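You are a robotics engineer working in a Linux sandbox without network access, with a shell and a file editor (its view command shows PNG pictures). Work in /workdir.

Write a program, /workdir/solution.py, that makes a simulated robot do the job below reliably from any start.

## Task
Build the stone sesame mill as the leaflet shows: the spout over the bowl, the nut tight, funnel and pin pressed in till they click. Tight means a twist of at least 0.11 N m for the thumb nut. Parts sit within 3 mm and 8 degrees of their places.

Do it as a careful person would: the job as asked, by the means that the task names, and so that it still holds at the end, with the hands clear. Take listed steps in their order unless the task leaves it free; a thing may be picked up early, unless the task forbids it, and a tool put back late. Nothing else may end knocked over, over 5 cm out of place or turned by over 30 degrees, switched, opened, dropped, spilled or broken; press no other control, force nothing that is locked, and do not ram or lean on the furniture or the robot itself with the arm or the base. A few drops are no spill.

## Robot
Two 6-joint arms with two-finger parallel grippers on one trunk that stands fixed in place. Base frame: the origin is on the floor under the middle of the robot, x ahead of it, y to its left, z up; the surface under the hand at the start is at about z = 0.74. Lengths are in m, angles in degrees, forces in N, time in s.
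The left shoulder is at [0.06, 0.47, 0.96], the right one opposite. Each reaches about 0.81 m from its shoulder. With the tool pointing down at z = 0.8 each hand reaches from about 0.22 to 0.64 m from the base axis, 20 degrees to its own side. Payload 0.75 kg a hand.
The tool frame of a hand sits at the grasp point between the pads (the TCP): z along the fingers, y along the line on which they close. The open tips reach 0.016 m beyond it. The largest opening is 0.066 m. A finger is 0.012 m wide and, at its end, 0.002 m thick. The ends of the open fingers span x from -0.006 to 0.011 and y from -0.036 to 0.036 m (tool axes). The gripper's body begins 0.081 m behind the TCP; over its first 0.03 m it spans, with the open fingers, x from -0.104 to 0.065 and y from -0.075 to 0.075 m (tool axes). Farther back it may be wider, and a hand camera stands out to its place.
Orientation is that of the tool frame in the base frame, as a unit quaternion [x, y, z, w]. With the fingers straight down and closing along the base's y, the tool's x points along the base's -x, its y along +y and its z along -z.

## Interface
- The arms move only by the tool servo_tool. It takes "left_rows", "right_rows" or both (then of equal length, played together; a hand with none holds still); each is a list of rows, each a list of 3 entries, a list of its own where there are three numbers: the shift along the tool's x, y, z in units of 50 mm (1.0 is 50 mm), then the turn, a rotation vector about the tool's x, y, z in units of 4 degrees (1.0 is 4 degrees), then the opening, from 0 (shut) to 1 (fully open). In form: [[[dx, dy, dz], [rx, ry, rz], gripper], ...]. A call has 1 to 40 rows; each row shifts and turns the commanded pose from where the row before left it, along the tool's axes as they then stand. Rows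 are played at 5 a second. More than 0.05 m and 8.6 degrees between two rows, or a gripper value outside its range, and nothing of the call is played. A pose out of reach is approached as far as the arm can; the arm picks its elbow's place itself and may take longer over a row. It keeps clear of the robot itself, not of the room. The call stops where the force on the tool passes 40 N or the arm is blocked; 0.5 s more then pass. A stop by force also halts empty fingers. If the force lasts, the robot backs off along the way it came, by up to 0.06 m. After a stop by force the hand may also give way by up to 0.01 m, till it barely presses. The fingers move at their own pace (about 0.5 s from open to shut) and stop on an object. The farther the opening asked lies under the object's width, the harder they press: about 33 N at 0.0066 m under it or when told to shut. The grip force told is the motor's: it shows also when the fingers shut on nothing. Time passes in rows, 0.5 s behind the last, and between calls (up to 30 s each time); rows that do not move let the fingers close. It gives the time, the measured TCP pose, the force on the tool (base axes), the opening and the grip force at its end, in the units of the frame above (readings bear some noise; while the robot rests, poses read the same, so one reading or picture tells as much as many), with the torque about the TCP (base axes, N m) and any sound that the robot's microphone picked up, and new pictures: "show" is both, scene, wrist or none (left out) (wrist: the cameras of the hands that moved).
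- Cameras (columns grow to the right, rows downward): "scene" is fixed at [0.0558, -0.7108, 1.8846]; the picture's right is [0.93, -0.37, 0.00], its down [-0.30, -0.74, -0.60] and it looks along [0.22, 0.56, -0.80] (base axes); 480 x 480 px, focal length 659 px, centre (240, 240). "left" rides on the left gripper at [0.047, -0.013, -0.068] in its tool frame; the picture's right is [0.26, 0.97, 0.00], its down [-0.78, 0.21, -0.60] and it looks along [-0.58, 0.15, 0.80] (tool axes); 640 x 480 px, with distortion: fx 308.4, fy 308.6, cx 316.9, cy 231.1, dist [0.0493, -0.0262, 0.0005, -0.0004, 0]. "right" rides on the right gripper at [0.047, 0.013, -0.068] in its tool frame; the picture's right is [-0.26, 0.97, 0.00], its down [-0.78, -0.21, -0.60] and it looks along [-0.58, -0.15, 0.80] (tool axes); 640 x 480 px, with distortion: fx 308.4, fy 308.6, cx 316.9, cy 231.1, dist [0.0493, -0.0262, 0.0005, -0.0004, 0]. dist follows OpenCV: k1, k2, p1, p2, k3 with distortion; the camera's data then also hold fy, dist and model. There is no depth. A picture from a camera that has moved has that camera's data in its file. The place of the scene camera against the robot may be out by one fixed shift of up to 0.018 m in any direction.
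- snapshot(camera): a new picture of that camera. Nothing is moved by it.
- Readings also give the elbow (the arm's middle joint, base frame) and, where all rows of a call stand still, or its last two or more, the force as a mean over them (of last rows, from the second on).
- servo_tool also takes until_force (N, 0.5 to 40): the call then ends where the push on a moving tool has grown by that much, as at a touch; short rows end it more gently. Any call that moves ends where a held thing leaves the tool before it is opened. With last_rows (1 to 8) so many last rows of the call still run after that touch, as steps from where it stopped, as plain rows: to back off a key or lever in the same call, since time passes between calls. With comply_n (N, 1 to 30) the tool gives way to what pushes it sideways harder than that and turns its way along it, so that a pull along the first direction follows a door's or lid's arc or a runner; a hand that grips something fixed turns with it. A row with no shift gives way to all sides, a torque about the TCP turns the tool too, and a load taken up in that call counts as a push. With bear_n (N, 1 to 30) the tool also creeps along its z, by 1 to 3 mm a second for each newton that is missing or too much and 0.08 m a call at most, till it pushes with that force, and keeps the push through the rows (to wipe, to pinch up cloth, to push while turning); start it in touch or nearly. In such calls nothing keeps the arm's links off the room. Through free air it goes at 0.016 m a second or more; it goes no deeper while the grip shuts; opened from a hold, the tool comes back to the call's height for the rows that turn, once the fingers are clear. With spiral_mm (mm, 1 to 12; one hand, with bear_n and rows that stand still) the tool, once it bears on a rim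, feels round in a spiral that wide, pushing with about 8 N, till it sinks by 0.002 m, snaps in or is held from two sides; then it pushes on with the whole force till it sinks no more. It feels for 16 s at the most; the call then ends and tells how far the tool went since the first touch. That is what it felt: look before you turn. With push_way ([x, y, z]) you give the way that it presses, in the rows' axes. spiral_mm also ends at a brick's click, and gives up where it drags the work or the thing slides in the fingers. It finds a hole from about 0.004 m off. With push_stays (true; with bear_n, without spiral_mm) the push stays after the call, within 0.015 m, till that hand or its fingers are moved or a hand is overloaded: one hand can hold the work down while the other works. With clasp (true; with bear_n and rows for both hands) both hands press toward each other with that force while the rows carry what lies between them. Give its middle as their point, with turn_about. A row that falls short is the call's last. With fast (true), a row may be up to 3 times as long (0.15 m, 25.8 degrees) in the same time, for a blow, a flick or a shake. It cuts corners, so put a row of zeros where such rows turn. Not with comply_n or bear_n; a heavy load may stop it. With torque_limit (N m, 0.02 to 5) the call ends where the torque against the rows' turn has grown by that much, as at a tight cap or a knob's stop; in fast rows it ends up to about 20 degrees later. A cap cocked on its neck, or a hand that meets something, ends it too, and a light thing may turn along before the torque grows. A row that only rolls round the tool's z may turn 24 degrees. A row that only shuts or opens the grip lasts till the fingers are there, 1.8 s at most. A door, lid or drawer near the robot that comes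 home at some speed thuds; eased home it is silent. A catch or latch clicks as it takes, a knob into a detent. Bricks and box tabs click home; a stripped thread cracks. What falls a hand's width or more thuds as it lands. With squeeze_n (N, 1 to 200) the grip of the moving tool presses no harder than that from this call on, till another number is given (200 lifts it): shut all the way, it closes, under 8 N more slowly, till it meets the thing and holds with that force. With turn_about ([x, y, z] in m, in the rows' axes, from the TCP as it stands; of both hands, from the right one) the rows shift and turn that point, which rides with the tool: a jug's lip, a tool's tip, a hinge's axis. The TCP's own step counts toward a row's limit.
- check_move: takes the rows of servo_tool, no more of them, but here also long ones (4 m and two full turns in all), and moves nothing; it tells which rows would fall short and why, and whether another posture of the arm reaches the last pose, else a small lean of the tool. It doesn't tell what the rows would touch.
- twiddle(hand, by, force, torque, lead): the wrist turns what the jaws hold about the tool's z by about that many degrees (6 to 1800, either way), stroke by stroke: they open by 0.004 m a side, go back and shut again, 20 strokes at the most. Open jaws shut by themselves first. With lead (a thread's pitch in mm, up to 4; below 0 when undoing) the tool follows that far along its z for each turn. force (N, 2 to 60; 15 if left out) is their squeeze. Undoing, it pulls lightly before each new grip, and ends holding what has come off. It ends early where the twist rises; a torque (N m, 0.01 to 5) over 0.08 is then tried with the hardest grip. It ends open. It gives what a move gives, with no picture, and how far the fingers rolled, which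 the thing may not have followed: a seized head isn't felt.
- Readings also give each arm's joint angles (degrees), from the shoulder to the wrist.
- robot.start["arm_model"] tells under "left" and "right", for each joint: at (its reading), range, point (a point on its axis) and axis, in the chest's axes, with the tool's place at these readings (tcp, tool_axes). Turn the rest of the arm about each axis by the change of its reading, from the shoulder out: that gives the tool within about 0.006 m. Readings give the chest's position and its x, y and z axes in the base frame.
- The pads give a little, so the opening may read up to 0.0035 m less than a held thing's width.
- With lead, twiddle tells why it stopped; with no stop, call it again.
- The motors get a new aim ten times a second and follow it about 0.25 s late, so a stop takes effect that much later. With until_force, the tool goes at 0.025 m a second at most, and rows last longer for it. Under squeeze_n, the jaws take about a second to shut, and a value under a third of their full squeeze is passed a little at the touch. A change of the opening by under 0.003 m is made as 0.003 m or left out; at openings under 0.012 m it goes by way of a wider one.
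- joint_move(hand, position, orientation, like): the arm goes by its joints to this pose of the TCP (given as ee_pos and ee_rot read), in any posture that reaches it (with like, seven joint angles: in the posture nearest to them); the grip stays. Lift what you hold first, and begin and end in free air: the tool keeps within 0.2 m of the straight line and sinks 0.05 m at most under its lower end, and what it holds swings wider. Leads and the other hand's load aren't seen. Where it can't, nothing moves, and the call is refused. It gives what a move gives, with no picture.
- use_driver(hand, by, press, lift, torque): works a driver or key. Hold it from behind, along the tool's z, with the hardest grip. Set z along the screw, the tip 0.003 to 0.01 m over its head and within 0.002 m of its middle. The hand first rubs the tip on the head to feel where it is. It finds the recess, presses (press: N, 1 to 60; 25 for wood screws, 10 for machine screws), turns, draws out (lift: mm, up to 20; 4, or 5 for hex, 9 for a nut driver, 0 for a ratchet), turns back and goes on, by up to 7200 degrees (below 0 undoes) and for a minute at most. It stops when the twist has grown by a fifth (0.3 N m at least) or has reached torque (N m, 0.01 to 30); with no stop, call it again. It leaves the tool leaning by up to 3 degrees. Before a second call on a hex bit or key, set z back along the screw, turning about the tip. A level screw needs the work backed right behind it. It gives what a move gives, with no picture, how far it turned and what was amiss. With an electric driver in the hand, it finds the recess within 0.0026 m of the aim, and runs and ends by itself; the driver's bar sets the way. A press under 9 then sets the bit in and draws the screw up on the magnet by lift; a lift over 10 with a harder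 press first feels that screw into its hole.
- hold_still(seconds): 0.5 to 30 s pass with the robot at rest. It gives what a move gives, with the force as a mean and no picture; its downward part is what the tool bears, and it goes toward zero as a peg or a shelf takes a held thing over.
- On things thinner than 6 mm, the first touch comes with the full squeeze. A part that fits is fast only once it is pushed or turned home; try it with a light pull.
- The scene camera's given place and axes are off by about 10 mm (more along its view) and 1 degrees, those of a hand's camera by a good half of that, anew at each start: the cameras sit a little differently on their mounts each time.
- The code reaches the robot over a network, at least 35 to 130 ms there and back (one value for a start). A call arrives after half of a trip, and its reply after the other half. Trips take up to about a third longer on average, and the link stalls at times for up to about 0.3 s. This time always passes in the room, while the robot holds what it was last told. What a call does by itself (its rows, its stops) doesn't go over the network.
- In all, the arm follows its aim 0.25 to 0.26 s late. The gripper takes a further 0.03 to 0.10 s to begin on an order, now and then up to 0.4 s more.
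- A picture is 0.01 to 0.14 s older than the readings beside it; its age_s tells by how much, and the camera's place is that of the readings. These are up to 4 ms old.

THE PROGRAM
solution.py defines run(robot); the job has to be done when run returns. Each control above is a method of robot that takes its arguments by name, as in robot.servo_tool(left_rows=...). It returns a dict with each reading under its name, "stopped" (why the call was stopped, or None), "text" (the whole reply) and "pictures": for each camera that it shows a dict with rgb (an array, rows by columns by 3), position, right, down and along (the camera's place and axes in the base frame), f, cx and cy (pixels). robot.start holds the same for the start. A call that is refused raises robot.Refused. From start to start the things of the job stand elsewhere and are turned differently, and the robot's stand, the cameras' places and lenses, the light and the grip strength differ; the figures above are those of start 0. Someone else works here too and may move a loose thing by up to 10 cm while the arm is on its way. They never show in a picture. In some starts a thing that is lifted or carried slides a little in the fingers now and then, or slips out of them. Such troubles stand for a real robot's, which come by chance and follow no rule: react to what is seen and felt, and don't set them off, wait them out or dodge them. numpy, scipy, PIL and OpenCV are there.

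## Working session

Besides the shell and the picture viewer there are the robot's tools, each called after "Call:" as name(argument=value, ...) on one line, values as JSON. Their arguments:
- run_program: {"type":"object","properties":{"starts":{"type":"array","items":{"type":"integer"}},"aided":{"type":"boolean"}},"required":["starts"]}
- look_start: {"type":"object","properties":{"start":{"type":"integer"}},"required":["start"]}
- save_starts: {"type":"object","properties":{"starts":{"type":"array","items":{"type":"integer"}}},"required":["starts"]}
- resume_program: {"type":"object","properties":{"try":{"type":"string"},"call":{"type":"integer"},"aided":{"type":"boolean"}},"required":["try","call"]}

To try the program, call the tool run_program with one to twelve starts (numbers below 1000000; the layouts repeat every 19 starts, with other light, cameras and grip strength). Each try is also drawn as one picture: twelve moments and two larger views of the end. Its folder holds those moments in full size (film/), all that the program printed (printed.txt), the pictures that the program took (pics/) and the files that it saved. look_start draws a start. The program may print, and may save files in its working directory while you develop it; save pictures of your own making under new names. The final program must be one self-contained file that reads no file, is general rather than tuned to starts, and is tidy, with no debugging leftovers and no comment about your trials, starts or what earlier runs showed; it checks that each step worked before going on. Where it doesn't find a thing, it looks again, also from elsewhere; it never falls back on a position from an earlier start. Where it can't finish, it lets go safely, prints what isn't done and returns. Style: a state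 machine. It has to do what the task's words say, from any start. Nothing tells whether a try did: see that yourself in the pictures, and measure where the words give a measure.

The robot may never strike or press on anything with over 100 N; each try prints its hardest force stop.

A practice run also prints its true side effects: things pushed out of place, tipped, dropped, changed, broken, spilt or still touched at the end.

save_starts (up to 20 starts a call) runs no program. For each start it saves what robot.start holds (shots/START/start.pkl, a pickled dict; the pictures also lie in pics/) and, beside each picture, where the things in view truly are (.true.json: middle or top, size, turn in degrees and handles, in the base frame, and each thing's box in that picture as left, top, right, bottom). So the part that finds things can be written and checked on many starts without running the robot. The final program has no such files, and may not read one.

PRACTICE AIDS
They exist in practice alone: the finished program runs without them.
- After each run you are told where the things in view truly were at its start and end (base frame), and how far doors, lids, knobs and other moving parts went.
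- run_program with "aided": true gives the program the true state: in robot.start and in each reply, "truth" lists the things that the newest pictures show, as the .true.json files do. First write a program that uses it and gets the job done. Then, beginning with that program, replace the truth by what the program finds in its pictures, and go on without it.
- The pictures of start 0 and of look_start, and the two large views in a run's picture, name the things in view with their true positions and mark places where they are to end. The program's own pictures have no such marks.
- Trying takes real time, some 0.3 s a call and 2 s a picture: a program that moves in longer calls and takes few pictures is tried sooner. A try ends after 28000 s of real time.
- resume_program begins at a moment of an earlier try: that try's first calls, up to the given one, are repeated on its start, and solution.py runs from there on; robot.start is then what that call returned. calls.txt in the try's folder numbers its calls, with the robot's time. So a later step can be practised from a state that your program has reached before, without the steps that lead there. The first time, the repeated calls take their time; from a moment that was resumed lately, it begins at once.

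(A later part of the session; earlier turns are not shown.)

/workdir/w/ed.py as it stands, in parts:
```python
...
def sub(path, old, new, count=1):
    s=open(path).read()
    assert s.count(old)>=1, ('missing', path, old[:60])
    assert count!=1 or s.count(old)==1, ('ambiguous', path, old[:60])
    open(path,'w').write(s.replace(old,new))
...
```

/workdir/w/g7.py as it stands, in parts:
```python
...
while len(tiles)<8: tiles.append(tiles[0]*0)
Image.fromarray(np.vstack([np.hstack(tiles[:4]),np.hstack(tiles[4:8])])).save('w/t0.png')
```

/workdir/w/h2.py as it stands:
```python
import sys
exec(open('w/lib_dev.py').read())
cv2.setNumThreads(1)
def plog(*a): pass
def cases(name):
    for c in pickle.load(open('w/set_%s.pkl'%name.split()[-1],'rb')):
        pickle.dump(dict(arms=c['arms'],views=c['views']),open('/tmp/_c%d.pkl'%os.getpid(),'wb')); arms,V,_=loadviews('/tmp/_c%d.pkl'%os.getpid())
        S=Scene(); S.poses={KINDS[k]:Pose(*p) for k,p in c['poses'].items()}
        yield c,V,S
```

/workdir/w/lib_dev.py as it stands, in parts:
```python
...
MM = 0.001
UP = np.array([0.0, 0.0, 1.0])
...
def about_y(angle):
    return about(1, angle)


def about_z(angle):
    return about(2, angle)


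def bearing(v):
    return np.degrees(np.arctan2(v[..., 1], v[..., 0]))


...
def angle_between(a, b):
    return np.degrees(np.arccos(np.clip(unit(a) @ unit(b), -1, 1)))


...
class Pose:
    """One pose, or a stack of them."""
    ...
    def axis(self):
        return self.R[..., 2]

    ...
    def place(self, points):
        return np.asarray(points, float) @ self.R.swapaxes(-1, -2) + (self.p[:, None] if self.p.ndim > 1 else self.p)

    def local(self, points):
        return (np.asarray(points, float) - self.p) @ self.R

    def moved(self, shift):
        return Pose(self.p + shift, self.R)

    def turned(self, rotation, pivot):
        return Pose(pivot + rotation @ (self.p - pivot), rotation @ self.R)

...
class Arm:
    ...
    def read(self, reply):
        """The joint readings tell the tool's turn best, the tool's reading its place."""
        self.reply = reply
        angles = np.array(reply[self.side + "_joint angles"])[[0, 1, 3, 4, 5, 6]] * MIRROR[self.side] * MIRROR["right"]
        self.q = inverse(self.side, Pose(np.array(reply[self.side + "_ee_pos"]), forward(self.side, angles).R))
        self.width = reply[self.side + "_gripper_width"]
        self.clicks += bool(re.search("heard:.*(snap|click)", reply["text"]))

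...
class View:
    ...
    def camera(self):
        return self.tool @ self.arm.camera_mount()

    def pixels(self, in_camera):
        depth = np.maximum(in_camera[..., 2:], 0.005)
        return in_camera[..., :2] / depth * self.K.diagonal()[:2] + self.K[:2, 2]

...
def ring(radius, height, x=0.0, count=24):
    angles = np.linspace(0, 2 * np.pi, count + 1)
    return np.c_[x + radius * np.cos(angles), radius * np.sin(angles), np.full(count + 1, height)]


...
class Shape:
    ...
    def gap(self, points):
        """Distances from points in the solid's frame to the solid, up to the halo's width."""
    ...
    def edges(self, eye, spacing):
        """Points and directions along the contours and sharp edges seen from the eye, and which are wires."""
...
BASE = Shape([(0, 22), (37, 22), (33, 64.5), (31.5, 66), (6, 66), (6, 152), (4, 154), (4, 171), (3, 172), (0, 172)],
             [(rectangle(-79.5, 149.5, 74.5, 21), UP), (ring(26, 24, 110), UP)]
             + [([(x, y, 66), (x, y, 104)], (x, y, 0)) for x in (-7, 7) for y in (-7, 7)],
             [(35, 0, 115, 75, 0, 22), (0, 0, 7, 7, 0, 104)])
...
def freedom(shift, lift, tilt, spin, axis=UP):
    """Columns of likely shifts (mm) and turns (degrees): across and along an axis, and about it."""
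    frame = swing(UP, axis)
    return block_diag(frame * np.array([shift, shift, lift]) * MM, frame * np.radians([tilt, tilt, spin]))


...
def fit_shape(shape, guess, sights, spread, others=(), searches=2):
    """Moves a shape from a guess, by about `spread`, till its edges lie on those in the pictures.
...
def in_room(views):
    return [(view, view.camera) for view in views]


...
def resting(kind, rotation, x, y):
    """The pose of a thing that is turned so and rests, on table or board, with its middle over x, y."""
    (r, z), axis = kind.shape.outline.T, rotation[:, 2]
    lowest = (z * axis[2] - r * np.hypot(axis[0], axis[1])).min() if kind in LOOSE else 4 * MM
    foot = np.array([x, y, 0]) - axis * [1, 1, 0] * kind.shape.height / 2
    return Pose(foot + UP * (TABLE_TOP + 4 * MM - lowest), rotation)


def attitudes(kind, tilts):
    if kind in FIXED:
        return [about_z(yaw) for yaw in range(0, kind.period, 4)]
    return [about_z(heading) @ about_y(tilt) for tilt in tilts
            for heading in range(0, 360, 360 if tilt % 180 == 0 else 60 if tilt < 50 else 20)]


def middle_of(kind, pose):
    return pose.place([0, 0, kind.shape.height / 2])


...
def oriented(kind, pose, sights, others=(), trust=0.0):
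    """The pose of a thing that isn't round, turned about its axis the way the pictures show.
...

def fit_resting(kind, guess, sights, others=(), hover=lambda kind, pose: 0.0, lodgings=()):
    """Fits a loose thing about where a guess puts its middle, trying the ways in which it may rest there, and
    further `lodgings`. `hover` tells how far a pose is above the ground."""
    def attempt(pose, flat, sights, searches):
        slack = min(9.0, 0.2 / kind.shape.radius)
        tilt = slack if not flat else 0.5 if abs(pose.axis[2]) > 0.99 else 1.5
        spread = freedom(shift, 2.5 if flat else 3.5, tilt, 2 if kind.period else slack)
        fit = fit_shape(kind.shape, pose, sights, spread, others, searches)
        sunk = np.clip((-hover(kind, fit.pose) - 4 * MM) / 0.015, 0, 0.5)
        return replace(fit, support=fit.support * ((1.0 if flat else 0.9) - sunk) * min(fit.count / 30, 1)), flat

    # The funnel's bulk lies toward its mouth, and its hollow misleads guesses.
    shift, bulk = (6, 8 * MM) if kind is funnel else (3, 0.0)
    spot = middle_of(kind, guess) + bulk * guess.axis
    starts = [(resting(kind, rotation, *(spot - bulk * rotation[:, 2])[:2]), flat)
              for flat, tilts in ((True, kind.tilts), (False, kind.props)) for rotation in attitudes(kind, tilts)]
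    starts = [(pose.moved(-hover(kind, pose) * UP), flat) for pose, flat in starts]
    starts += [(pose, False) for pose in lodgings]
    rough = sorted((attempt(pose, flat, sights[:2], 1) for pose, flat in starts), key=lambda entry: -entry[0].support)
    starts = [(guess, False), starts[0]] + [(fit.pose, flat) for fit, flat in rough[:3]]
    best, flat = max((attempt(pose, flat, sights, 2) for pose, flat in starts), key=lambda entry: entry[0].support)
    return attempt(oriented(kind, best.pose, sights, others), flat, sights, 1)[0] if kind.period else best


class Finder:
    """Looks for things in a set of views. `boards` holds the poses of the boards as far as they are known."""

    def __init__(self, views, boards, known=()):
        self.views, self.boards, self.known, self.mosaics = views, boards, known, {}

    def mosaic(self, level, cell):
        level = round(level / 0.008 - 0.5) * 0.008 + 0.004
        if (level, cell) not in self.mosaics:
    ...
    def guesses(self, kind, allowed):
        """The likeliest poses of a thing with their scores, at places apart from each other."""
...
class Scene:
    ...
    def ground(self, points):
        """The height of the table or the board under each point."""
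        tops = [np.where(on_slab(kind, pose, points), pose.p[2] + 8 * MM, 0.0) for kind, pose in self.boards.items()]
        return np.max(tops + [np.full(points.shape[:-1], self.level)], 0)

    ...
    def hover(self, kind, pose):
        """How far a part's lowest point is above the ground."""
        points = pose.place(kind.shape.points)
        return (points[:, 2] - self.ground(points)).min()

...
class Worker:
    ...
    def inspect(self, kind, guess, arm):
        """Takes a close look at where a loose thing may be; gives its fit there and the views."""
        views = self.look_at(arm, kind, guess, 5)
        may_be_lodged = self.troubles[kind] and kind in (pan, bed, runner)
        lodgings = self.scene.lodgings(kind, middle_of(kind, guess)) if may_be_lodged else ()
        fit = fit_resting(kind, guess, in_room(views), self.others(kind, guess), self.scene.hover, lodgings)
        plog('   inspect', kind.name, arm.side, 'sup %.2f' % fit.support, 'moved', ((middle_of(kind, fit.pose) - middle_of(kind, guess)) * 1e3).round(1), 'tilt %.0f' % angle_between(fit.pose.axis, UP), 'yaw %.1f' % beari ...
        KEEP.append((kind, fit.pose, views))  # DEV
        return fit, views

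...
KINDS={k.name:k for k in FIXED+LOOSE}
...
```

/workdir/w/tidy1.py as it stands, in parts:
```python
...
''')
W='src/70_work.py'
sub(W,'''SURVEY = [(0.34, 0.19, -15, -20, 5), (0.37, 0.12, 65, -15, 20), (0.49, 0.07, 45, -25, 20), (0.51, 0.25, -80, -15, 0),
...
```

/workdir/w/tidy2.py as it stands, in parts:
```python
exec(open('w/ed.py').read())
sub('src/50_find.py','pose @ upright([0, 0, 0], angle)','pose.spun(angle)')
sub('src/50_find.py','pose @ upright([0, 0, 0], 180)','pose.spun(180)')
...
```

```bash
cd /workdir; cp -r src w/src_pinch; cp w/src_bak16/60_plan.py w/src_bak16/80_build.py src/; diff -r src w/src_bak16; cat src/42_parts.py; cat src/45_fit.py; nproc
```

```text
diff -r src/10_geom.py w/src_bak16/10_geom.py
107c107
< JOINT_HIGH = np.array([120.0, 80.0, 158.0, 160.0, 120.0, 168.0])
---
> JOINT_HIGH = np.array([120.0, 78.0, 158.0, 160.0, 120.0, 168.0])
diff -r src/55_scene.py w/src_bak16/55_scene.py
5c5
< TRUNK, COLUMN_RADIUS, REACH = (0.17, 0.3), 0.09, 0.745
---
> TRUNK, COLUMN_RADIUS, REACH = (0.17, 0.3), 0.09, 0.73
# ---------------------------------------------------------------- the mill's parts

def square(side, height):
    return rectangle(-side / 2, side / 2, side / 2, height)


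def board(length, width, posts=()):
    """A board with round posts on it, each given by x, y, radius and top."""
    return Shape([], [(rectangle(-length / 2, length / 2, width / 2, 7.5), UP)]
                 + [(ring(radius, top, x) + [0, y, 0], UP) for x, y, radius, top in posts],
                 [(0, 0, length / 2, width / 2, 0, 8)] + [(x, y, 0, 0, radius, top) for x, y, radius, top in posts])


FITTINGS_BOARD = board(250, 270, [(-62, 32, 12, 18), (-62, 32, 6.2, 18), (12, 32, 12, 18), (12, 32, 6.2, 18),
                                  (82, 32, 4.5, 22)])
STONE_BOARD = board(260, 270)
BASE = Shape([(0, 22), (37, 22), (33, 64.5), (31.5, 66), (6, 66), (6, 152), (4, 154), (4, 171), (3, 172), (0, 172)],
             [(rectangle(-79.5, 149.5, 74.5, 21), UP), (ring(26, 24, 110), UP)]
             + [([(x, y, 66), (x, y, 104)], (x, y, 0)) for x in (-7, 7) for y in (-7, 7)],
             [(35, 0, 115, 75, 0, 22), (0, 0, 7, 7, 0, 104)])
BOWL = Shape([(0, 0), (21.5, 0), (29, 33), (28.8, 33.4), (25.8, 33.4), (19.5, 3), (0, 3)])
PAN = Shape([(0, 0), (62, 0), (70, 15.5), (69.8, 16), (66.3, 16), (58.7, 4.2), (19.8, 4.2), (19.8, 13.4),
             (19.5, 14), (0, 14)],
            [(square(14.6, 14), UP), (rectangle(72, 98, 13, 12.7)[:2], UP), (rectangle(72, 98, 13, 12.7)[2:4], UP)],
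            [(82, 0, 16, 13, 0, 13)], notch=12)
# Points on the spout, and as many beside it.
SPOUT = np.array([[(x, y, z) for x in (76, 82, 88, 94) for y, z in ((-outer, 10), (-inner, 4), (inner, 4), (outer, 10))]
                  for inner, outer in ((5, 12), (24, 30))]) * MM
BED = Shape([(0, 0), (49.7, 0), (49.7, 23), (48.7, 24), (15.1, 24), (15.1, 35.4), (14.5, 36), (0, 36)],
            [(square(14.8, 36), UP)])
RUNNER = Shape([(6.4, 0), (50, 0), (50, 26.4), (48.3, 28.1), (20, 28.1), (20, 41.4), (19.4, 42), (6.4, 42)],
               [(ring(6.2, 28.1, x, 12), UP) for x in (-36, 36)])
# The runner's two holes look alike. The dark flecks on its top tell them apart: x is toward the hole for the pin.
FLECKS = np.array([(x, y, 28.1) for x, y in [
    (20, -24), (10, 34), (28, -12), (-12, -26), (29, 22), (29, 13), (1, 30), (8, 24), (2, 38), (-4, -30), (18, 15),
    (-32, 18), (22, 26), (-26, -24), (-11, -38), (36, 13), (-22, 8), (-8, 22), (-14, 30), (-26, -7)]]) * MM
COLLAR = Shape([(6.5, 0), (12.6, 0), (12.8, 0.2), (12.8, 11.6), (12.6, 11.8), (6.5, 11.8)])
NUT = Shape([(4.1, 0), (8.8, 0), (8.8, 5), (13.9, 5), (14.5, 5.6), (14.5, 14.9), (13.4, 16), (4.1, 16)])
FUNNEL = Shape([(0, 0), (4.4, 0), (5.65, 2.5), (5.65, 11.8), (8.7, 11.8), (8.7, 13.4), (16.55, 31.4), (16.7, 43.7),
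                (0, 43.7)], [(ring(15.6, 43.7), UP)])
PIN = Shape([(0, 0), (4.6, 0), (5.8, 1.5), (5.8, 12), (9, 12), (9, 16), (5, 16), (5, 53), (3, 56), (0, 56)])
GRIP = Shape([(0, 0), (9.7, 0), (11.2, 21), (11, 41.8), (7.8, 46), (0, 46)])


@dataclass(frozen=True, eq=False)
class Kind:
    """What is known of a thing beforehand.

    `tone` is the mean and spread of its log red/green, green/blue and brightness against the table's;
    its axis rests at one of `tilts` on flat ground and about one of `props` where it leans on something;
    `period` is the turn that leaves it looking alike.
    """
    name: str
    shape: Shape
    tone: tuple
    tilts: tuple = (0,)
    props: tuple = ()
    period: int = 0

    @property
    def small(self):
        return self.shape.extent < 0.025


TABLE_TOP = 0.74
TABLE_TONE = ((0.0, 0.0, -0.05), (0.03, 0.03, 0.25))
WOOD_TONE = ((0.18, 0.14, -0.42), (0.04, 0.04, 0.2))
STONE_TONE = ((0.03, 0.03, -0.2), (0.025, 0.025, 0.3))

base = Kind("base", BASE, ((0.01, -0.04, -0.68), (0.03, 0.03, 0.25)), period=360)
fittings_board = Kind("fittings board", FITTINGS_BOARD, WOOD_TONE, period=360)
stone_board = Kind("millstone board", STONE_BOARD, WOOD_TONE, period=180)
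bowl = Kind("bowl", BOWL, ((-0.02, 0.02, -0.05), (0.03, 0.03, 0.4)), (0,), (16,))
pan = Kind("catch pan", PAN, ((0.43, 0.23, -0.65), (0.11, 0.11, 0.4)), (0,), (5,), 360)
bed = Kind("furrowed stone", BED, STONE_TONE, (0,), (7,), 90)
runner = Kind("runner stone", RUNNER, STONE_TONE, (0,), (7,), 360)
collar = Kind("brass collar", COLLAR, ((0.27, 0.9, -0.75), (0.1, 0.3, 0.5)), (0, 90), (25, 48))
nut = Kind("thumb nut", NUT, ((0.0, -0.03, -0.8), (0.035, 0.035, 0.35)), (0, 180), (22, 45, 90))
funnel = Kind("funnel", FUNNEL, ((0.57, 0.58, -0.85), (0.22, 0.2, 0.65)), (71, 0, 180), (55, 71))
pin = Kind("handle pin", PIN, ((0.06, 0.04, -0.3), (0.05, 0.05, 0.5)), (96, 0), (80, 96))
grip = Kind("wooden grip", GRIP, ((0.38, 0.41, -0.4), (0.055, 0.08, 0.35)), (0, 90), (80,))

FIXED = (base, fittings_board, stone_board)
LOOSE = (pan, runner, bed, bowl, funnel, grip, collar, nut, pin)


# ---------------------------------------------------------------- fitting a shape to pictures

OPPONENTS = np.array([[0.12, 0.21, 0.06], [0.6, -0.6, 0.0], [0.25, 0.25, -0.5]]).T


@dataclass
class Fit:
    pose: Pose
    support: float
    count: int

    @property
    def evidence(self):
        """The support, marked down where few pieces of edge bear it."""
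        return self.support * min(self.count / 33, 1)


def freedom(shift, lift, tilt, spin, axis=UP):
    """Columns of likely shifts (mm) and turns (degrees): across and along an axis, and about it."""
    frame = swing(UP, axis)
    return block_diag(frame * np.array([shift, shift, lift]) * MM, frame * np.radians([tilt, tilt, spin]))


def nudged(pose, pivot, change):
    return pose.turned(turn(np.degrees(change[3:])), pivot).moved(change[:3])


def edge_strips(shape, pose, view, camera, reach, others=(), only_wires=False):
    """For each visible piece of edge: the contrast across it at offsets of up to `reach` pixels,
    and how far it moves, in pixels, as the shape shifts and turns about its middle."""
    middle = pose.place([0, 0, shape.height / 2])
    scale = np.linalg.norm(camera.p - middle) / view.K[0, 0]
    spacing = max(6 * scale, shape.radius / 20, shape.wire_length / 100)
    points, tangents, wired = shape.edges(pose.local(camera.p), spacing)
    points, tangents = pose.place(points), tangents @ pose.R.T
    local = camera.local(points)
    pixels = view.pixels(local)
    along = (view.pixels(camera.local(points + 0.2 * scale * tangents)) - pixels) / 0.2
    keep = view.shows(pixels) & (local[:, 2] > 0.02) & (np.linalg.norm(along, axis=1) > 0.3)
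    keep &= wired | (not only_wires)
    for other, place in others:
        keep[keep] = ~other.hides(place.local(points[keep]), place.local(camera.p))
    if not keep.any():
        return np.zeros((0, 2 * reach + 1)), np.zeros((0, 6))
    points, local, pixels, along = points[keep], local[keep], pixels[keep], unit(along[keep])
    across = np.c_[-along[:, 1], along[:, 0]]
    line = pixels[:, None] + np.arange(-reach - 1, reach + 2)[:, None] * across[:, None]
    strip = sample(view.rgb, line[:, :, None] + np.array([-2.4, -1.2, 0, 1.2, 2.4])[:, None] * along[:, None, None])
    strip = strip.mean(2) @ OPPONENTS
    contrast = np.linalg.norm(strip[:, 2:] - strip[:, :-2], axis=2) * view.shows(line[:, 1:-1])
    gain = across * view.K.diagonal()[:2] / local[:, 2:]
    by_shift = np.c_[gain, -(gain * local[:, :2]).sum(1) / local[:, 2]] @ camera.R.T
    return contrast, np.c_[by_shift, np.cross(points - middle, by_shift)]


def gather_strips(shape, pose, sights, reach, others=(), only_wires=False):
    strips = [edge_strips(shape, pose, view, camera, reach, others, only_wires) for view, camera in sights]
    contrasts, slopes = zip((np.zeros((0, 2 * reach + 1)), np.zeros((0, 6))), *strips)
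    return np.vstack(contrasts), np.vstack(slopes)


def edge_likeness(contrast):
    """Near 1 on the ridge of a clear edge, near 0 on plain or evenly grainy ground."""
    usual = np.median(contrast, axis=1, keepdims=True)
    ridge = contrast / (ndimage.maximum_filter1d(contrast, 5, axis=1) + 1e-6)
    return ridge ** 2 * contrast ** 2 / (contrast ** 2 + (2.5 + 1.5 * usual) ** 2)


def search_step(likeness, slopes, random):
    """The change, in units of the allowed spread, that brings most of the pieces onto edges."""
    reach, rows = likeness.shape[1] // 2, np.arange(len(likeness))
    tries = random.normal(size=(500, slopes.shape[1])) * random.uniform(0.2, 1.3, (500, 1))
    tries[0] = 0
    for blur in (2.0, 1.5, 1.2, 0.9, 0.7, 0.5):
        table = np.pad(ndimage.gaussian_filter1d(likeness, blur, axis=1, mode="constant"), ((0, 0), (1, 1)))
        table /= np.percentile(table.max(1), 80) + 1e-6
        columns = np.clip(tries @ slopes.T + reach + 1.5, 0, 2 * reach + 2).astype(int)
        merit = table[rows, columns].mean(1) - 0.006 * (tries ** 2).sum(1)
        best = tries[np.argsort(-merit)[:24]]
        jitter = np.linalg.cholesky(np.linalg.inv(slopes.T @ slopes / len(slopes) / (0.5 * blur) ** 2
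                                                  + 6 * np.eye(slopes.shape[1])))
        tries = np.vstack([best, np.repeat(best, 8, 0) + random.normal(size=(192, len(jitter))) @ jitter.T])
    return best[0]


def nearest_ridge(contrast, reach):
    """Offset of the strongest edge within `reach` pixels of each piece, and how clear it is."""
    centre, rows = contrast.shape[1] // 2, np.arange(len(contrast))
    offsets = np.arange(-reach, reach + 1)
    peak = centre + offsets[(contrast[:, centre + offsets] * np.exp(-0.5 * (offsets / reach) ** 2)).argmax(1)]
    before, at, after = (contrast[rows, peak + k] for k in (-1, 0, 1))
    offset = peak - centre + np.clip(0.5 * (after - before) / np.maximum(2 * at - before - after, 1e-6), -0.5, 0.5)
    return offset, edge_likeness(contrast)[rows, peak] * (at >= np.maximum(before, after))


def gleam(pose, sights):
    """How clearly the pin stands out along its length from the ground on both sides; its edges mirror that ground."""
    marks = []
    for view, camera in sights:
        seen = camera.inverse() @ pose
        axis = seen.place(np.r_[2:10:3, 20:54:4][:, None] * UP * MM)
        across = unit(np.cross(seen.axis, axis))[:, None] * np.array([-9, -7.5, -2, 0, 2, 7.5, 9])[:, None] * MM
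        pixels = view.pixels(axis[:, None] + across)
        tones = log_tones(sample(view.rgb, pixels))[view.shows(pixels).all(1)] * [6, 6, 1]
        left, right = (tones[:, 2:5].mean(1) - side.mean(1) for side in (tones[:, :2], tones[:, 5:]))
        marks += list(np.sqrt(np.clip((left * right).sum(1), 0, 1)))
    return np.percentile(marks or [0], 35)


def fit_shape(shape, guess, sights, spread, others=(), searches=2):
    """Moves a shape from a guess, by about `spread`, till its edges lie on those in the pictures.

    `sights` pairs each view with its camera's pose in the frame of the guess.
    """
    random = np.random.default_rng(0)
    pose, gone = guess, np.zeros(spread.shape[1])
    for stage in range(searches + (2 if searches == 1 else 3)):
        contrast, slopes = gather_strips(shape, pose, sights, 16 if stage < searches else 6, others)
        if len(contrast) < 8:
            return Fit(guess, 0.0, 0)
        slopes = slopes @ spread
        if stage < searches:
            some = random.permutation(len(slopes))[:400]
            step = 0.5 ** stage * search_step(edge_likeness(contrast[some]), 0.5 ** stage * slopes[some], random)
        else:
            offset, clear = nearest_ridge(contrast, 2)
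            step = np.zeros_like(gone)
            for _ in range(5):
                weight = clear / (1 + ((offset - slopes @ step) / 0.7) ** 2) * min(1.0, 40 / len(clear)) / 0.5 ** 2
                normal = slopes.T @ (weight[:, None] * slopes) + np.eye(len(gone))
                step = np.linalg.solve(normal, slopes.T @ (weight * offset) - gone)
        gone = gone + step
        pose = nudged(pose, pose.place([0, 0, shape.height / 2]), spread @ step)
    support = np.mean(clear * np.exp(-0.5 * ((offset - slopes @ step) / 0.8) ** 2))
    return Fit(pose, support + (0.25 * gleam(pose, sights) if shape is PIN else 0), len(clear))


def best_spin(shape, pose, sights, period, others=()):
    """Turns a shape about its axis, by half a period at most, to where its wires lie best on edges."""
    def merit(angle):
        contrast, _ = gather_strips(shape, pose.spun(angle), sights, 6, others, only_wires=True)
        return np.minimum(contrast[:, 5:8].max(1), 25).sum() / (len(contrast) + 5)

    return pose.spun(max(np.arange(-period / 2, period / 2, 3.0), key=merit))


def in_room(views):
    return [(view, view.camera) for view in views]


2
```

```bash
cd /workdir; sed -n 140,400p src/80_build.py
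```

```text
        poses = Finder(views, {}).find(base, self.scene.table)
        if not poses:
            raise Trouble("the base isn't found")
        self.shift_mill(base, poses[0])
        spindle, wishes = poses[0].place([0, 0, 0.11]), [(-35, 15), (0, 32), (35, 15)]
        return [view for arm in self.arms[::-1] for view in self.look(arm, spindle, 0.19, wishes)]

    def watch_mill(self):
        """Makes sure that the idle hand's camera shows the base in its place; the other arm may hide much of it."""
        fit = self.refit(base, [self.partner(self.arm).snapshot()], freedom(3, 1, 0.2, 2))
        self.mill_moved = not convincing(fit, -0.03 - 0.05 * self.troubles[self.kind])
        if self.mill_moved:
            raise Trouble("the base isn't where it was")

    def holding(self):
        return self.move is not None and self.move.held is not None and self.move.arm.width > 4 * MM

    def held_fast(self):
        """Whether the part in the fingers is on its seat and has clicked in or keeps the hand from rising."""
        seated = np.linalg.norm((self.arm.pose @ self.move.held).p - self.seat(self.kind).p) < 8 * MM
        return seated and (self.clicked() or self.arm.adrift or self.arm.lag[2] < -0.012)

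    def swivelled(self):
        """Measures how the part lies in the fingers, unless they hide it; tells whether it has turned much in them."""
        move, taken = self.move, self.move.taken
        if not self.holding():
            raise Trouble(f"the {self.kind.name} has left the fingers")
        view = move.arm.snapshot()
        fit, slid = fit_in_hand(self.kind, taken, view)
        plog('   in hand sup %.2f/%.2f' % (fit.support, slid.support), (taken.p * 1e3).round(1), 'moved', ((fit.pose.p - taken.p) * 1e3).round(1), turn_of(fit.pose.R @ taken.R.T).round(1), 'wide', ((slid.pose.p - taken.p) * 1e3).round(1), turn_of(slid.pose.R @ taken.R.T).round(1), 'w %.1f' % (move.arm.width * 1e3), 'n', fit.count, slid.count)  # DEV
        if slid.evidence > max(fit.support + 0.08, 0.3):
            move.taken, fit = slid.pose, slid
        KEEP.append((self.kind, view.tool @ fit.pose, [view]))  # DEV
        move.held = fit.pose
        if move.to_seat and fit.count and not convincing(fit, 0.06):
            raise Trouble(f"the {self.kind.name} has slid in the fingers")
        return angle_between(fit.pose.axis, taken.axis) > 12

    def tipped(self):
        """Whether the held part has come to lean, as it does when one side of its foot is held up."""
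        view = self.arm.snapshot()
        self.move.held = self.move.taken = fit_in_hand(self.kind, self.move.held, view)[1].pose
        return angle_between((view.tool @ self.move.held).axis, UP) > 2.4

    def drawn_in(self, tool):
        """Slides a stone that lies too far off to be lifted toward the shoulder; gives the tool's pose after that."""
        pose = self.scene.poses[self.kind]
        way = (SHOULDER[self.arm.side] - pose.p) * [1, 1, 0]
        too_far = self.kind in (bed, runner) and np.linalg.norm(way) > LIFTING_REACH
        if too_far and self.scene.hover(self.kind, pose) < 5 * MM:
            tool = tool.moved(way - LIFTING_REACH * unit(way))
            self.arm.glide(tool.moved(0.014 * UP), step=0.004)
        return tool

    def height(self):
        """How far the held part is above its goal."""
        return ((self.move.arm.pose @ self.move.held).p - self.move.goal.p)[2]

    def above(self, height):
        """The tool pose that holds the part so far above its goal."""
        way = self.move.goal.axis if self.move.to_seat else UP
        return self.move.goal.moved(height * way) @ self.move.held.inverse()

    def wiggle(self, height):
        """Rocks the part about its axis and round a small circle while leading it down to a height."""
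        move, postures = self.move, []
        for phase in np.linspace(0, 2 * np.pi, 25):
            shift = about_z(np.degrees(3 * phase)) @ [1.5 * MM * np.sin(phase / 2), 0, height]
            part = move.goal @ upright(shift, 4 * np.sin(2 * phase))
            postures.append(move.arm.joints_for(part @ move.held.inverse()))
        move.arm.follow(postures)

    def reach_for(self, kind, arm, grasp, hold):
        """Brings the open fingers to a part where it sits on the mill. If it shows badly, the runner is gone by."""
        pose, self.arm, arm.opening = self.scene.poses[kind], arm, hold.opening
        self.travel(arm, arm.joints_for((pose @ grasp).moved(0.04 * UP)))
        views = [arm.snapshot()]
        for seen in (kind, runner):
            fit = self.refit(seen, views, freedom(1, 1.5, 0.1, 0.1), 2)
            if seen is not pin and fit.count > 20:
                break
        if not convincing(fit):
            raise Trouble(f"the {seen.name} isn't where it was")
        self.scene.poses[kind] = pose.moved(fit.pose.p - self.scene.poses[seen].p)
        arm.come_down(self.scene.poses[kind] @ grasp, (1.2 if hold.plunge else 1.8) * MM)

    def push_down(self, tool, depth, stray):
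        """Pushes down from a tool pose harder and harder, till it clicks or the tool has sunk or strayed too far."""
        arm, sag = self.arm, self.arm.sag
        for push in PUSHES:
            gone, force = arm.pose.p - tool.p, arm.reply[arm.side + "_force"][2]
            if self.clicked() or -gone[2] > depth or np.hypot(*gone[:2]) > stray or force > 31:
                break
            sways = [about_z(phase) @ [1.5 * MM, 0, 0] for phase in range(0, 360, 45) if push > 16] + [np.zeros(3)]
            arm.follow([arm.joints_for(tool.moved(sway + min(gone[2], 0) * UP)) for sway in sways], push=push, rest=2)
            arm.sag = arm.sag - 0.6 * (arm.q - arm.goal) * WRIST
            st(arm, 'push %d sunk %.1f' % (push, -gone[2] * 1e3))  # DEV
        arm.sag = sag

    def let_go(self, rise=0.04):
        self.arm.load = 0.0
        if not self.arm.opening:
            self.arm.grip(self.arm.width + 0.0123)
        self.arm.glide(self.arm.pose.moved(rise * UP), rest=0)

    def get_clear(self):
        """Opens and raises the hand if it is shut or close to something."""
        arm = self.arm
        if not arm.opening or self.scene.clearance(arm.tool_at([arm.q]), hand_cloud(arm.width))[0] < 0.015:
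            self.let_go()

    def securing(self):
        """The state that follows once the part is on its seat."""
        if self.kind is nut and not self.tight_at:
            return State.TIGHTEN
        return State.PRESS if self.kind in PRESSES and not self.clicked() else State.VERIFY

    def fit_on_seat(self, views, heights):
        """Fits the part at these heights over its seat. The pin may lean there while it is loose."""
        kind, seat = self.kind, self.seat(self.kind)
        leans = [np.eye(3)] + [turn(about_z(heading) @ [11, 0, 0]) for heading in range(0, 360, 60) if kind is pin]
        starts = [seat.turned(lean, seat.p + 2 * MM * UP).moved(height * UP) for height in heights for lean in leans]
        spread, others = freedom(1.5, 3, 3 if kind is pin else 2, 2), self.others(kind, seat)
        fit = max((fit_shape(kind.shape, start, in_room(views), spread, others) for start in starts),
                  key=lambda fit: fit.support)
        plog('   on seat sup %.2f' % fit.support, ((fit.pose.p - seat.p) * 1e3).round(1), 'tilt %.1f' % angle_between(fit.pose.axis, UP))  # DEV
        KEEP.append((kind, fit.pose, views))  # DEV
        return fit

    def fit_in_place(self, kind, views):
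        """Fits a part where it belongs. One that rides on the runner tells how far the runner is turned."""
        poses, carrier = self.scene.poses, SEATS[kind].on
        if kind in (bowl, funnel, pin):
            self.shift_mill(carrier, self.refit(carrier, views, freedom(1.5, 1.5, 0.2, 0.5)).pose)
            poses[kind] = self.seat(kind)
        spread, seat = freedom(2 if kind is pin else 1.5, 3, 3 if kind in (bowl, grip) else 1.5, 3), self.seat(kind)
        guesses = [seat.turned(about_z(angle), poses[runner].p) for angle in (-7, 7) if kind in RIDERS]
        fit = max((self.refit(kind, views, spread, 2, guess) for guess in [poses[kind]] + guesses),
                  key=lambda fit: fit.support)
        if kind in RIDERS and convincing(fit):
            angle = bearing(middle_of(kind, fit.pose) - poses[runner].p) - bearing(seat.p - poses[runner].p)
            self.shift_mill(runner, poses[runner].spun(angle))
            poses[kind] = self.seat(kind)
        return fit

    def inspect_seat(self):
        """The part's pose if it is on its seat or has got stuck above it, else None."""
        kind, seat, entry = self.kind, self.seat(self.kind), SEATS[self.kind].entry * MM
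        views = self.close_ups = self.look_at(self.arm, kind, seat.moved(0.3 * entry * UP), 20)
        fit = self.fit_on_seat(views, np.arange(0, entry, 6 * MM))
        if not convincing(fit, self.doubt(kind)):
            return None
        if kind.period:
            return oriented(kind, fit.pose, in_room(views), self.others(kind, seat), SPOUT_TRUST)
        return squared(kind, fit.pose)

    def put_aside(self):
        """Changes the move to end where the part was taken or on free ground, but not where it has just failed.
        If the part lies too badly in the fingers to be set down upright, the hand goes down as it was meant to."""
        kind, move, origin = self.kind, self.move, self.scene.poses[self.kind]
        places = [origin] if self.scene.hover(kind, origin) < 5 * MM else []
        places += self.planner.stopovers(kind, [self.arm])
        places = [place for place in places if move.to_seat or np.linalg.norm(place.p - move.goal.p) > 0.03]
        for held, place in itertools.product((move.held, move.grasp.inverse()), places):
            tool = self.planner.leaving(kind, self.arm, held, place)
            if tool is not None:
                goal = tool @ move.held
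                self.move = replace(move, goal=goal.moved(max(-self.scene.hover(kind, goal), 0) * UP), to_seat=False)
                return State.CARRY
        raise Trouble(f"the {kind.name} can't be put down")

    # ---- states

    def survey(self):
        """Calibrates the arms from pictures of the table and finds the things on it."""
        for arm in self.arms:
            arm.errors = np.zeros_like(arm.errors)
        scene, views = self.scene, self.overview()
        calibrate(self.arms, views, 10)
        miss, _ = calibrate(self.arms, views, 0.7)
        if miss > 0.6:
            raise Trouble("the pictures don't agree with each other")
        for arm in self.arms:
            arm.cast = colour_cast([view for view in views if view.arm is arm])
        scene.map_table(Mosaic(views, TABLE_TOP, CELL))
        close = self.find_base(views)
        _, marks = calibrate(self.arms, views + close, 0.7)
        self.shift_mill(base, self.refit(base, close, freedom(2, 2, 0.3, 1), 2).pose)
        dumpviews('survey.pkl', self.arms, views + close, points=marks)  # DEV
        if not all(convincing(self.refit(base, [view], freedom(1, 1, 0.2, 0.5))) for view in close):
            raise Trouble("the base isn't where it was")
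        scene.map_clutter(marks)
        finder = Finder(views, {})
        for kind in FIXED[1:] + LOOSE:
            finder.boards = scene.boards
            for pose in finder.find(kind, scene.room_for(kind))[:1]:
                scene.poses[kind] = squared(kind, pose)
            plog('   find', kind.name, finder.log, TRUTH.get(TN.get(kind), {}).get('centre'))  # DEV
        return State.CHOOSE

    def find_mill(self):
        """Looks for the base anew. Found just where it was, it may be largely hidden."""
        last, close = self.scene.poses[base], self.find_base(self.overview())
        fit = self.refit(base, close, freedom(2, 1, 0.2, 1), 2)
        if not convincing(fit, -0.1 * (np.linalg.norm(fit.pose.p - last.p) < 3 * MM)):
            self.shift_mill(base, last)
            raise Trouble("the base isn't found")
        self.shift_mill(base, fit.pose)
        self.mill_moved = False
        return State.CHOOSE

    def choose(self):
        """Goes by the leaflet's order, but first takes out of the way what would get shut in."""
        self.shut_in = [kind for kind in self.shut_in if self.gets_shut_in(kind)]
        self.kind, self.move = next((kind for kind in self.shut_in + list(SEATS) if kind not in self.built), None), None
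        if self.kind is None or self.troubles[self.kind] > PATIENCE:
            return State.FINISH
        return State.FIND_MILL if self.mill_moved else State.LOCATE

    def locate(self):
        """Finds out just how the part lies, wherever it has got to."""
        kind, last, seat, pose = self.kind, self.scene.poses.get(self.kind), self.seat(self.kind), None
        if last is None or np.hypot(*(last.p - seat.p)[:2]) < 0.02:
            pose = self.inspect_seat()
        on_seat, pose = pose is not None, pose or self.search(kind, self.move and self.move.arm)
        if pose is None:
            self.mill_moved = True
            raise Trouble(f"the {kind.name} isn't found")
        self.scene.poses[kind] = pose
        down = on_seat and ((pose.p - seat.p)[2] < SEATS[kind].ready * MM or self.clicked())
        return self.securing() if down and kind is not bowl and not self.spout_astray() else State.PLAN

    def plan(self):
        """Chooses arm and grasp. An arm grasps best what it has seen itself."""
        self.planner.whim = 0.1 * self.troubles[self.kind]
        later = self.foresight(self.kind) if self.kind in self.shut_in else None
        again, self.move = self.move is not None, self.planner.move(self.kind, self.seat(self.kind), later)
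        if self.move is None:
            raise Trouble(f"no grasp takes the {self.kind.name} to its place")
        plog('   move %.1f' % self.move.worth, self.move.arm.side, self.move.to_seat, 'lean %.0f' % angle_between(self.move.grasp.axis, -UP), (self.move.grasp.p * 1e3).round(1))  # DEV
        self.arm = self.move.arm
        if self.close_ups[0].arm is not self.arm and not again:
            return State.LOCATE
        return State.AIM if self.move.to_seat else State.PICK

    def aim(self):
        """Measures the seat with the camera of the hand that will bring the part."""
        kind, move, carrier = self.kind, self.move, SEATS[self.kind].on
        spin = self.seat(kind).inverse() @ move.goal
        target = (kind, move.goal) if kind is bowl else (carrier, self.scene.poses[carrier])
        spread = freedom(2, 1, 1.5 if carrier is pin else 0.2, 4 if carrier is runner else 1)
        fit = self.refit(carrier, self.look_at(move.arm, *target, 18), spread, 2)
        if not convincing(fit):
            self.mill_moved = True
            raise Trouble(f"the {carrier.name} isn't where it was")
        self.shift_mill(carrier, fit.pose)
        move.goal = self.seat(kind) @ spin
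        plog('   runner turned by %.1f' % self.turned_by(runner)) if carrier is runner else None  # DEV
        if kind in PRESSES and not self.troubles[kind] and self.askew(2.3):
            self.after_aligning = State.PLAN
            return State.ALIGN
```

```bash
cd /workdir; cat w/ed.py; grep -n "def ring" -A6 src/*.py; cat > w/ed7.py <<'EOF'
exec(open('w/ed.py').read())
s=open('src/50_find.py').read()
a=s.index('def fit_resting('); b=s.index('class Finder:')
new='''def fit_resting(kind, guess, sights, others=(), hover=lambda kind, pose: 0.0, lodgings=(), roam=False):
    """Fits a loose thing about where a guess puts its middle, trying the ways in which it may rest there, and
    further `lodgings`. `hover` tells how far a pose is above the ground. With `roam`, a part that lies on its side
    is also tried round about; a pin, which fits nearly as well when shifted or reversed, along its length too."""
    def attempt(pose, flat, sights, searches):
        slack = min(9.0, 0.2 / kind.shape.radius)
        tilt = slack if not flat else 0.5 if abs(pose.axis[2]) > 0.99 else 1.5
        spread = freedom(shift, 2.5 if flat else 3.5, tilt, 2 if kind.period else slack)
        fit = fit_shape(kind.shape, pose, sights, spread, others, searches)
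        sunk = np.clip((-hover(kind, fit.pose) - 4 * MM) / 0.015, 0, 0.5)
        return replace(fit, support=fit.support * ((1.0 if flat else 0.9) - sunk) * min(fit.count / 30, 1)), flat

    def laid(rotation, spot):
        pose = resting(kind, rotation, *(spot - bulk * rotation[:, 2])[:2])
        return pose.moved(-hover(kind, pose) * UP)

    def ranked(starts, sights, searches):
        return sorted((attempt(pose, flat, sights, searches) for pose, flat in starts), key=lambda e: -e[0].support)

    # The funnel's bulk lies toward its mouth, and its hollow misleads guesses.
    shift, bulk = (6, 8 * MM) if kind is funnel else (3, 0.0)
    spot = middle_of(kind, guess) + bulk * guess.axis
    starts = [(laid(rotation, spot), flat)
              for flat, tilts in ((True, kind.tilts), (False, kind.props)) for rotation in attitudes(kind, tilts)]
    rough = ranked(starts + [(pose, False) for pose in lodgings], sights[:2], 1)[:3]
    if roam and kind.tilts[0]:
        spots = spot + np.vstack([ring(7 * MM, 0, count=6)[1:], ring(14 * MM, 0, count=12)[1:]])
        rough += ranked([(laid(rotation, near), True) for near in spots
                         for rotation in attitudes(kind, kind.tilts[:1])], sights[:2], 1)[:4]
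    best, flat = ranked([(guess, False), starts[0]] + [(fit.pose, flat) for fit, flat in rough], sights, 2)[0]
    for _ in range(3 if roam and kind is pin else 0):
        way = about_z(bearing(best.pose.axis))
        spots = [middle_of(kind, best.pose) + way @ [along * MM, aside * MM, 0]
                 for along in range(-16, 17, 8) for aside in (-4.5, 0, 4.5)]
        fit, _ = ranked([(laid(way @ about_z(end) @ about_y(kind.tilts[0]), near), True)
                         for near in spots for end in (0, 180)], sights, 2)[0]
        gain, best = fit.support - best.support, max(best, fit, key=lambda fit: fit.support)
        if gain < 0.02:
            break
    return attempt(oriented(kind, best.pose, sights, others), flat, sights, 1)[0] if kind.period else best


'''
open('src/50_find.py','w').write(s[:a]+new+s[b:])
sub('src/70_work.py','self.scene.hover, lodgings)','self.scene.hover, lodgings, True)')
EOF
python w/ed7.py; grep -n "fit_resting" src/*.py w/dev.py; cat src/*.py w/dev.py > w/lib_dev.py
cat > w/h6.py <<'EOF'
exec(open('w/h2.py').read())
name,part=sys.argv[1],int(sys.argv[2]); kind=KINDS[name]
rnd=np.random.default_rng(1); res=[]
for k,(c,V,S) in enumerate(cases(name)):
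    if k%2!=part or (c['sup']>.4 and k%6>1): continue
    F=Pose(*c['fit']); sights=in_room(V); others=[(BASE,S.poses[base])]
    row=[]
    for g in (F.moved(-c['moved']*MM).turned(about_z(rnd.normal()*10),middle_of(kind,F)),F.moved(about_z(rnd.uniform(0,360))@[.011,0,0])):
        t=time.time(); a=fit_resting(kind,g,sights,others,S.hover); t1=time.time()
        d=fit_resting(kind,g,sights,others,S.hover,(),True); t2=time.time()
        row+=[a,d]
    best=max(row,key=lambda f:f.support)
    g=best.pose.moved(about_z(bearing(best.pose.axis)+rnd.choice([-90,90]))@[.06,0,0])
    e=[fit_resting(kind,g,sights,others,S.hover,(),r) for r in (False,True)]
    r=[(round(f.support,2),round(np.linalg.norm(middle_of(kind,f.pose)-middle_of(kind,best.pose))*1e3,1),round(angle_between(f.pose.axis,best.pose.axis))) for f in row+e]
    print(k,c['run'],'%.2f'%best.support,' '.join('%.2f/%.0f/%d'%x for x in r),'t %.1f %.1f'%(t1-t,t2-t1),flush=True)
EOF
(OMP_NUM_THREADS=1 OPENBLAS_NUM_THREADS=1 timeout 550 python w/h6.py "handle pin" 0 > w/o1.txt 2>&1 &
OMP_NUM_THREADS=1 OPENBLAS_NUM_THREADS=1 timeout 550 python w/h6.py "handle pin" 1 > w/o2.txt 2>&1; wait); cat w/o1.txt w/o2.txt
```

```text
import sys
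def sub(path, old, new, count=1):
    s=open(path).read()
    assert s.count(old)>=1, ('missing', path, old[:60])
    assert count!=1 or s.count(old)==1, ('ambiguous', path, old[:60])
    open(path,'w').write(s.replace(old,new))
def func(path, name, new, indent='    '):
    "replaces the def of that name"
    import re
    import textwrap
    if new and new.strip('\n').startswith(('def','@')): new=textwrap.indent(new,indent)
    s=open(path).read()
    m=re.search(r'^%sdef %s\(.*?(?=^%s\S|^\S|\Z)'%(indent,name,indent) if indent else r'^def %s\(.*?(?=^\S|\Z)'%name, s, re.S|re.M)
    assert m, name
    tail=re.search(r'\n*$', m.group(0)).group(0)
    open(path,'w').write(s[:m.start()]+new.strip('\n')+tail+s[m.end():] if new else s[:m.start()]+s[m.end():])
src/40_shape.py:3:def ring(radius, height, x=0.0, count=24):
src/40_shape.py-4-    angles = np.linspace(0, 2 * np.pi, count + 1)
src/40_shape.py-5-    return np.c_[x + radius * np.cos(angles), radius * np.sin(angles), np.full(count + 1, height)]
src/40_shape.py-6-
src/40_shape.py-7-
src/40_shape.py-8-def rectangle(x0, x1, half_width, height):
src/40_shape.py-9-    return np.array([[x0, -half_width, height], [x1, -half_width, height], [x1, half_width, height],
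src/50_find.py:180:def fit_resting(kind, guess, sights, others=(), hover=lambda kind, pose: 0.0, lodgings=(), roam=False):
src/50_find.py:259:            return fit_resting(kind, guess, in_room(showing(self.views, middle_of(kind, guess), 4)))
src/70_work.py:114:        fit = fit_resting(kind, guess, in_room(views), self.others(kind, guess), self.scene.hover, lodgings, True)
0 033_start50 0.53 0.53/0/0 0.53/0/0 0.18/12/2 0.52/0/0 0.23/66/3 0.25/66/3 t 0.8 5.7
4 033_start58 0.26 0.15/30/80 0.19/10/26 0.15/26/93 0.26/0/0 0.07/67/167 0.23/87/14 t 0.8 5.7
6 033_start59 0.60 0.59/0/0 0.60/0/0 0.19/14/82 0.59/0/0 0.13/63/50 0.19/81/87 t 0.8 5.9
12 034_start73 0.63 0.47/2/0 0.63/0/0 0.26/5/0 0.61/0/0 0.12/60/122 0.20/89/100 t 1.0 7.1
16 034_start75 0.55 0.25/6/21 0.55/0/0 0.17/6/4 0.54/0/0 0.03/63/96 0.12/95/37 t 1.0 6.5
18 034_start76 0.61 0.60/0/0 0.61/0/0 0.27/11/30 0.61/0/0 0.08/63/140 0.20/78/17 t 0.8 5.9
24 035_start72 0.55 0.54/0/0 0.55/0/0 0.39/8/2 0.55/0/0 0.09/50/44 0.16/43/123 t 0.7 5.2
30 035_start85 0.59 0.59/0/0 0.59/0/0 0.33/11/166 0.58/0/0 0.05/60/146 0.11/42/2 t 0.8 5.4
36 035_start91 0.52 0.50/0/1 0.51/0/0 0.26/12/147 0.52/0/0 0.10/62/52 0.21/45/66 t 0.8 5.3
42 036_start92 0.62 0.27/5/1 0.62/0/0 0.15/9/167 0.61/0/0 0.15/64/117 0.21/61/119 t 0.8 5.4
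48 036_start94 0.35 0.24/6/14 0.35/0/0 0.15/9/20 0.27/12/167 0.06/58/165 0.27/98/3 t 0.8 5.5
54 036_start97 0.66 0.63/0/1 0.65/0/0 0.56/2/3 0.66/0/0 0.10/65/96 0.17/74/85 t 0.7 5.1
60 042_start109 0.54 0.54/0/0 0.54/0/0 0.14/14/46 0.54/0/0 0.27/62/111 0.33/65/86 t 0.8 5.5
66 042_start114 0.57 0.56/0/0 0.57/0/0 0.35/13/2 0.57/0/0 0.08/52/94 0.17/40/79 t 0.8 5.8
72 045_start130 0.60 0.23/6/16 0.60/0/0 0.18/7/16 0.60/0/0 0.08/61/73 0.11/76/36 t 0.8 5.3
76 045_start132 0.35 0.35/0/0 0.35/0/0 0.18/6/166 0.35/0/0 0.08/64/95 0.12/78/29 t 0.9 6.6
78 045_start133 0.62 0.61/0/0 0.62/0/0 0.61/0/0 0.62/0/0 0.10/66/152 0.15/78/18 t 0.8 5.7
84 045_start138 0.62 0.55/0/1 0.61/0/0 0.12/10/166 0.62/0/0 0.19/60/142 0.22/60/142 t 0.8 5.8
90 048_start149 0.65 0.39/6/3 0.64/0/0 0.20/8/1 0.65/0/0 0.08/57/91 0.11/74/159 t 0.8 5.4
92 048_start6 0.56 0.30/2/166 0.53/0/1 0.10/10/5 0.56/0/0 0.17/60/129 0.23/68/130 t 0.8 6.4
94 048_start6 0.56 0.23/15/22 0.55/0/0 0.11/30/96 0.56/0/0 0.17/60/126 0.31/70/118 t 0.8 5.9
96 048_start6 0.53 0.34/16/4 0.53/0/0 0.53/0/0 0.53/0/0 0.12/62/163 0.24/85/33 t 0.7 5.2
1 033_start57 0.54 0.54/0/0 0.54/0/0 0.13/8/96 0.54/0/0 0.07/66/43 0.16/75/145 t 0.9 5.9
5 033_start58 0.24 0.24/0/0 0.24/0/0 0.16/8/3 0.23/22/91 0.08/61/15 0.21/25/91 t 0.8 6.3
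7 033_start60 0.68 0.64/0/0 0.65/0/0 0.42/5/6 0.68/0/0 0.04/60/132 0.08/74/161 t 0.9 6.6
13 034_start73 0.62 0.60/0/0 0.61/0/0 0.20/6/167 0.62/0/0 0.12/60/120 0.15/58/75 t 0.8 6.9
19 034_start77 0.57 0.57/0/0 0.57/0/0 0.56/0/0 0.56/0/0 0.09/60/4 0.23/71/96 t 0.9 6.7
23 034_start81 0.39 0.37/0/0 0.38/0/0 0.19/6/23 0.39/0/0 0.12/63/122 0.17/83/123 t 0.8 6.0
25 035_start76 0.58 0.56/0/0 0.57/0/0 0.39/5/5 0.58/0/0 0.07/61/99 0.20/91/140 t 0.8 5.4
31 035_start86 0.63 0.62/0/0 0.63/0/0 0.36/12/3 0.63/0/0 0.04/56/122 0.07/75/128 t 0.8 5.4
37 036_start100 0.70 0.69/0/0 0.70/0/0 0.16/13/2 0.70/0/0 0.08/62/96 0.31/78/135 t 0.8 5.5
41 036_start92 0.64 0.17/5/1 0.64/0/0 0.25/7/0 0.64/0/0 0.22/61/113 0.22/61/113 t 0.8 5.6
43 036_start92 0.65 0.64/0/0 0.65/0/0 0.17/9/25 0.64/0/0 0.07/60/75 0.09/83/57 t 0.8 6.0
47 036_start94 0.33 0.33/0/0 0.33/0/0 0.23/9/1 0.27/11/166 0.08/67/146 0.13/77/31 t 0.7 5.5
49 036_start95 0.56 0.54/0/0 0.55/0/0 0.42/5/168 0.56/0/0 0.10/62/46 0.17/77/141 t 0.8 5.2
55 042_start104 0.74 0.67/0/0 0.74/0/0 0.14/6/1 0.74/0/0 0.04/56/167 0.05/45/165 t 0.8 5.8
61 042_start110 0.36 0.33/0/0 0.33/0/0 0.18/4/13 0.36/0/0 0.12/58/43 0.12/71/70 t 0.7 5.1
65 042_start113 0.40 0.37/1/2 0.40/0/0 0.24/4/3 0.39/0/0 0.11/68/96 0.36/78/20 t 0.8 5.5
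67 042_start114 0.68 0.19/16/51 0.68/0/0 0.67/0/0 0.68/0/0 0.14/58/155 0.25/83/158 t 0.9 6.1
73 045_start130 0.59 0.58/0/0 0.58/0/0 0.17/12/156 0.59/0/0 0.10/61/110 0.10/71/1 t 0.8 5.9
79 045_start133 0.55 0.53/0/0 0.55/0/0 0.23/11/3 0.55/0/0 0.08/61/6 0.11/50/7 t 0.7 5.1
85 045_start139 0.50 0.50/0/0 0.50/0/0 0.13/11/2 0.50/0/1 0.08/61/17 0.11/68/112 t 0.8 5.4
87 048_start149 0.55 0.28/13/1 0.54/0/1 0.15/13/176 0.55/0/0 0.07/57/65 0.10/80/145 t 0.9 5.9
89 048_start149 0.70 0.15/10/14 0.70/0/0 0.70/0/0 0.70/0/0 0.16/65/96 0.25/64/159 t 0.7 4.9
91 048_start149 0.59 0.45/6/3 0.59/0/0 0.28/13/0 0.59/0/0 0.08/60/101 0.11/77/26 t 0.7 6.2
93 048_start6 0.55 0.25/12/8 0.48/2/1 0.10/22/76 0.55/0/0 0.20/61/129 0.51/69/128 t 0.8 5.8
95 048_start6 0.56 0.36/17/3 0.56/0/0 0.13/13/1 0.56/0/0 0.34/59/167 0.45/71/48 t 0.8 5.6
```

```bash
cd /workdir; sed -n 1,200p w/dev.py | grep -n "^def " ; cat > w/h7.py <<'EOF'
exec(open('w/h2.py').read())
kind=pin; tiles=[]
for k,(c,V,S) in enumerate(cases('handle pin')):
    if k not in (93,95,65,60): continue
    F=Pose(*c['fit']); sights=in_room(V); others=[(BASE,S.poses[base])]
    best=fit_resting(kind,F,sights,others,S.hover,(),True)
    es=[fit_resting(kind,best.pose.moved(about_z(bearing(best.pose.axis)+a)@[.06,0,0]),sights,others,S.hover,(),True) for a in (-90,90)]
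    e=max(es,key=lambda f:f.support)
    print(k,best.support,e.support,middle_of(kind,e.pose).round(3),{o.name:round(float(o.shape.gap(p.local(e.pose.place(kind.shape.points))).min())*1e3,1) for o,p in S.poses.items() if o is not kind})
    v=V[0]; im=np.ascontiguousarray(v.rgb[...,::-1]).astype(np.uint8)
    for f,col in ((best,(0,255,0)),(e,(0,0,255))):
        pts=f.pose.place(kind.shape.edges(f.pose.local(v.camera.p),.003)[0])
        for x,y in v.pixels(v.camera.local(pts)): cv2.circle(im,(int(x),int(y)),1,col,-1)
    tiles.append(im)
cv2.imwrite('w/t0.png',np.vstack([np.hstack(tiles[:2]),np.hstack(tiles[2:])]))
EOF
python w/h7.py
```

```text
3:def plog(*a):
22:def strip(arm):
24:def dumpviews(name,arms,views,**extra):
28:def loadviews(name):
40:def st(arm,tag): plog('     ',tag,'lag',(arm.lag*1e3).round(1),'dq',(arm.q-arm.goal).round(2),'F',arm.reply[arm.side+'_force'],'M',arm.reply[arm.side+'_moment'],'w %.1f'%(arm.width*1e3),'n',arm.robot.n)
41:def truth_rel(W,kinds):
56:def light(W):
58:def checkpoint(W,state):
67:def restore(path,robot=None):
74:def dumpkeep(W):
77:def sideviews(W):
85:def devrun(robot):
60 0.5461143077813941 0.3264491565138855 [ 0.458 -0.26   0.76 ] {'base': 65.8, 'fittings board': 0.0, 'millstone board': 66.2}
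65 0.40315723965395217 0.35231091757587396 [ 0.26  -0.063  0.75 ] {'base': 65.8, 'fittings board': 65.8, 'millstone board': 65.8}
93 0.5409668759483848 0.5076042625424122 [ 0.407 -0.22   0.763] {'base': 65.8, 'fittings board': 3.9, 'millstone board': 66.8}
95 0.561999780599725 0.47201932565140053 [ 0.406 -0.221  0.763] {'base': 65.8, 'fittings board': 3.9, 'millstone board': 66.8}
```

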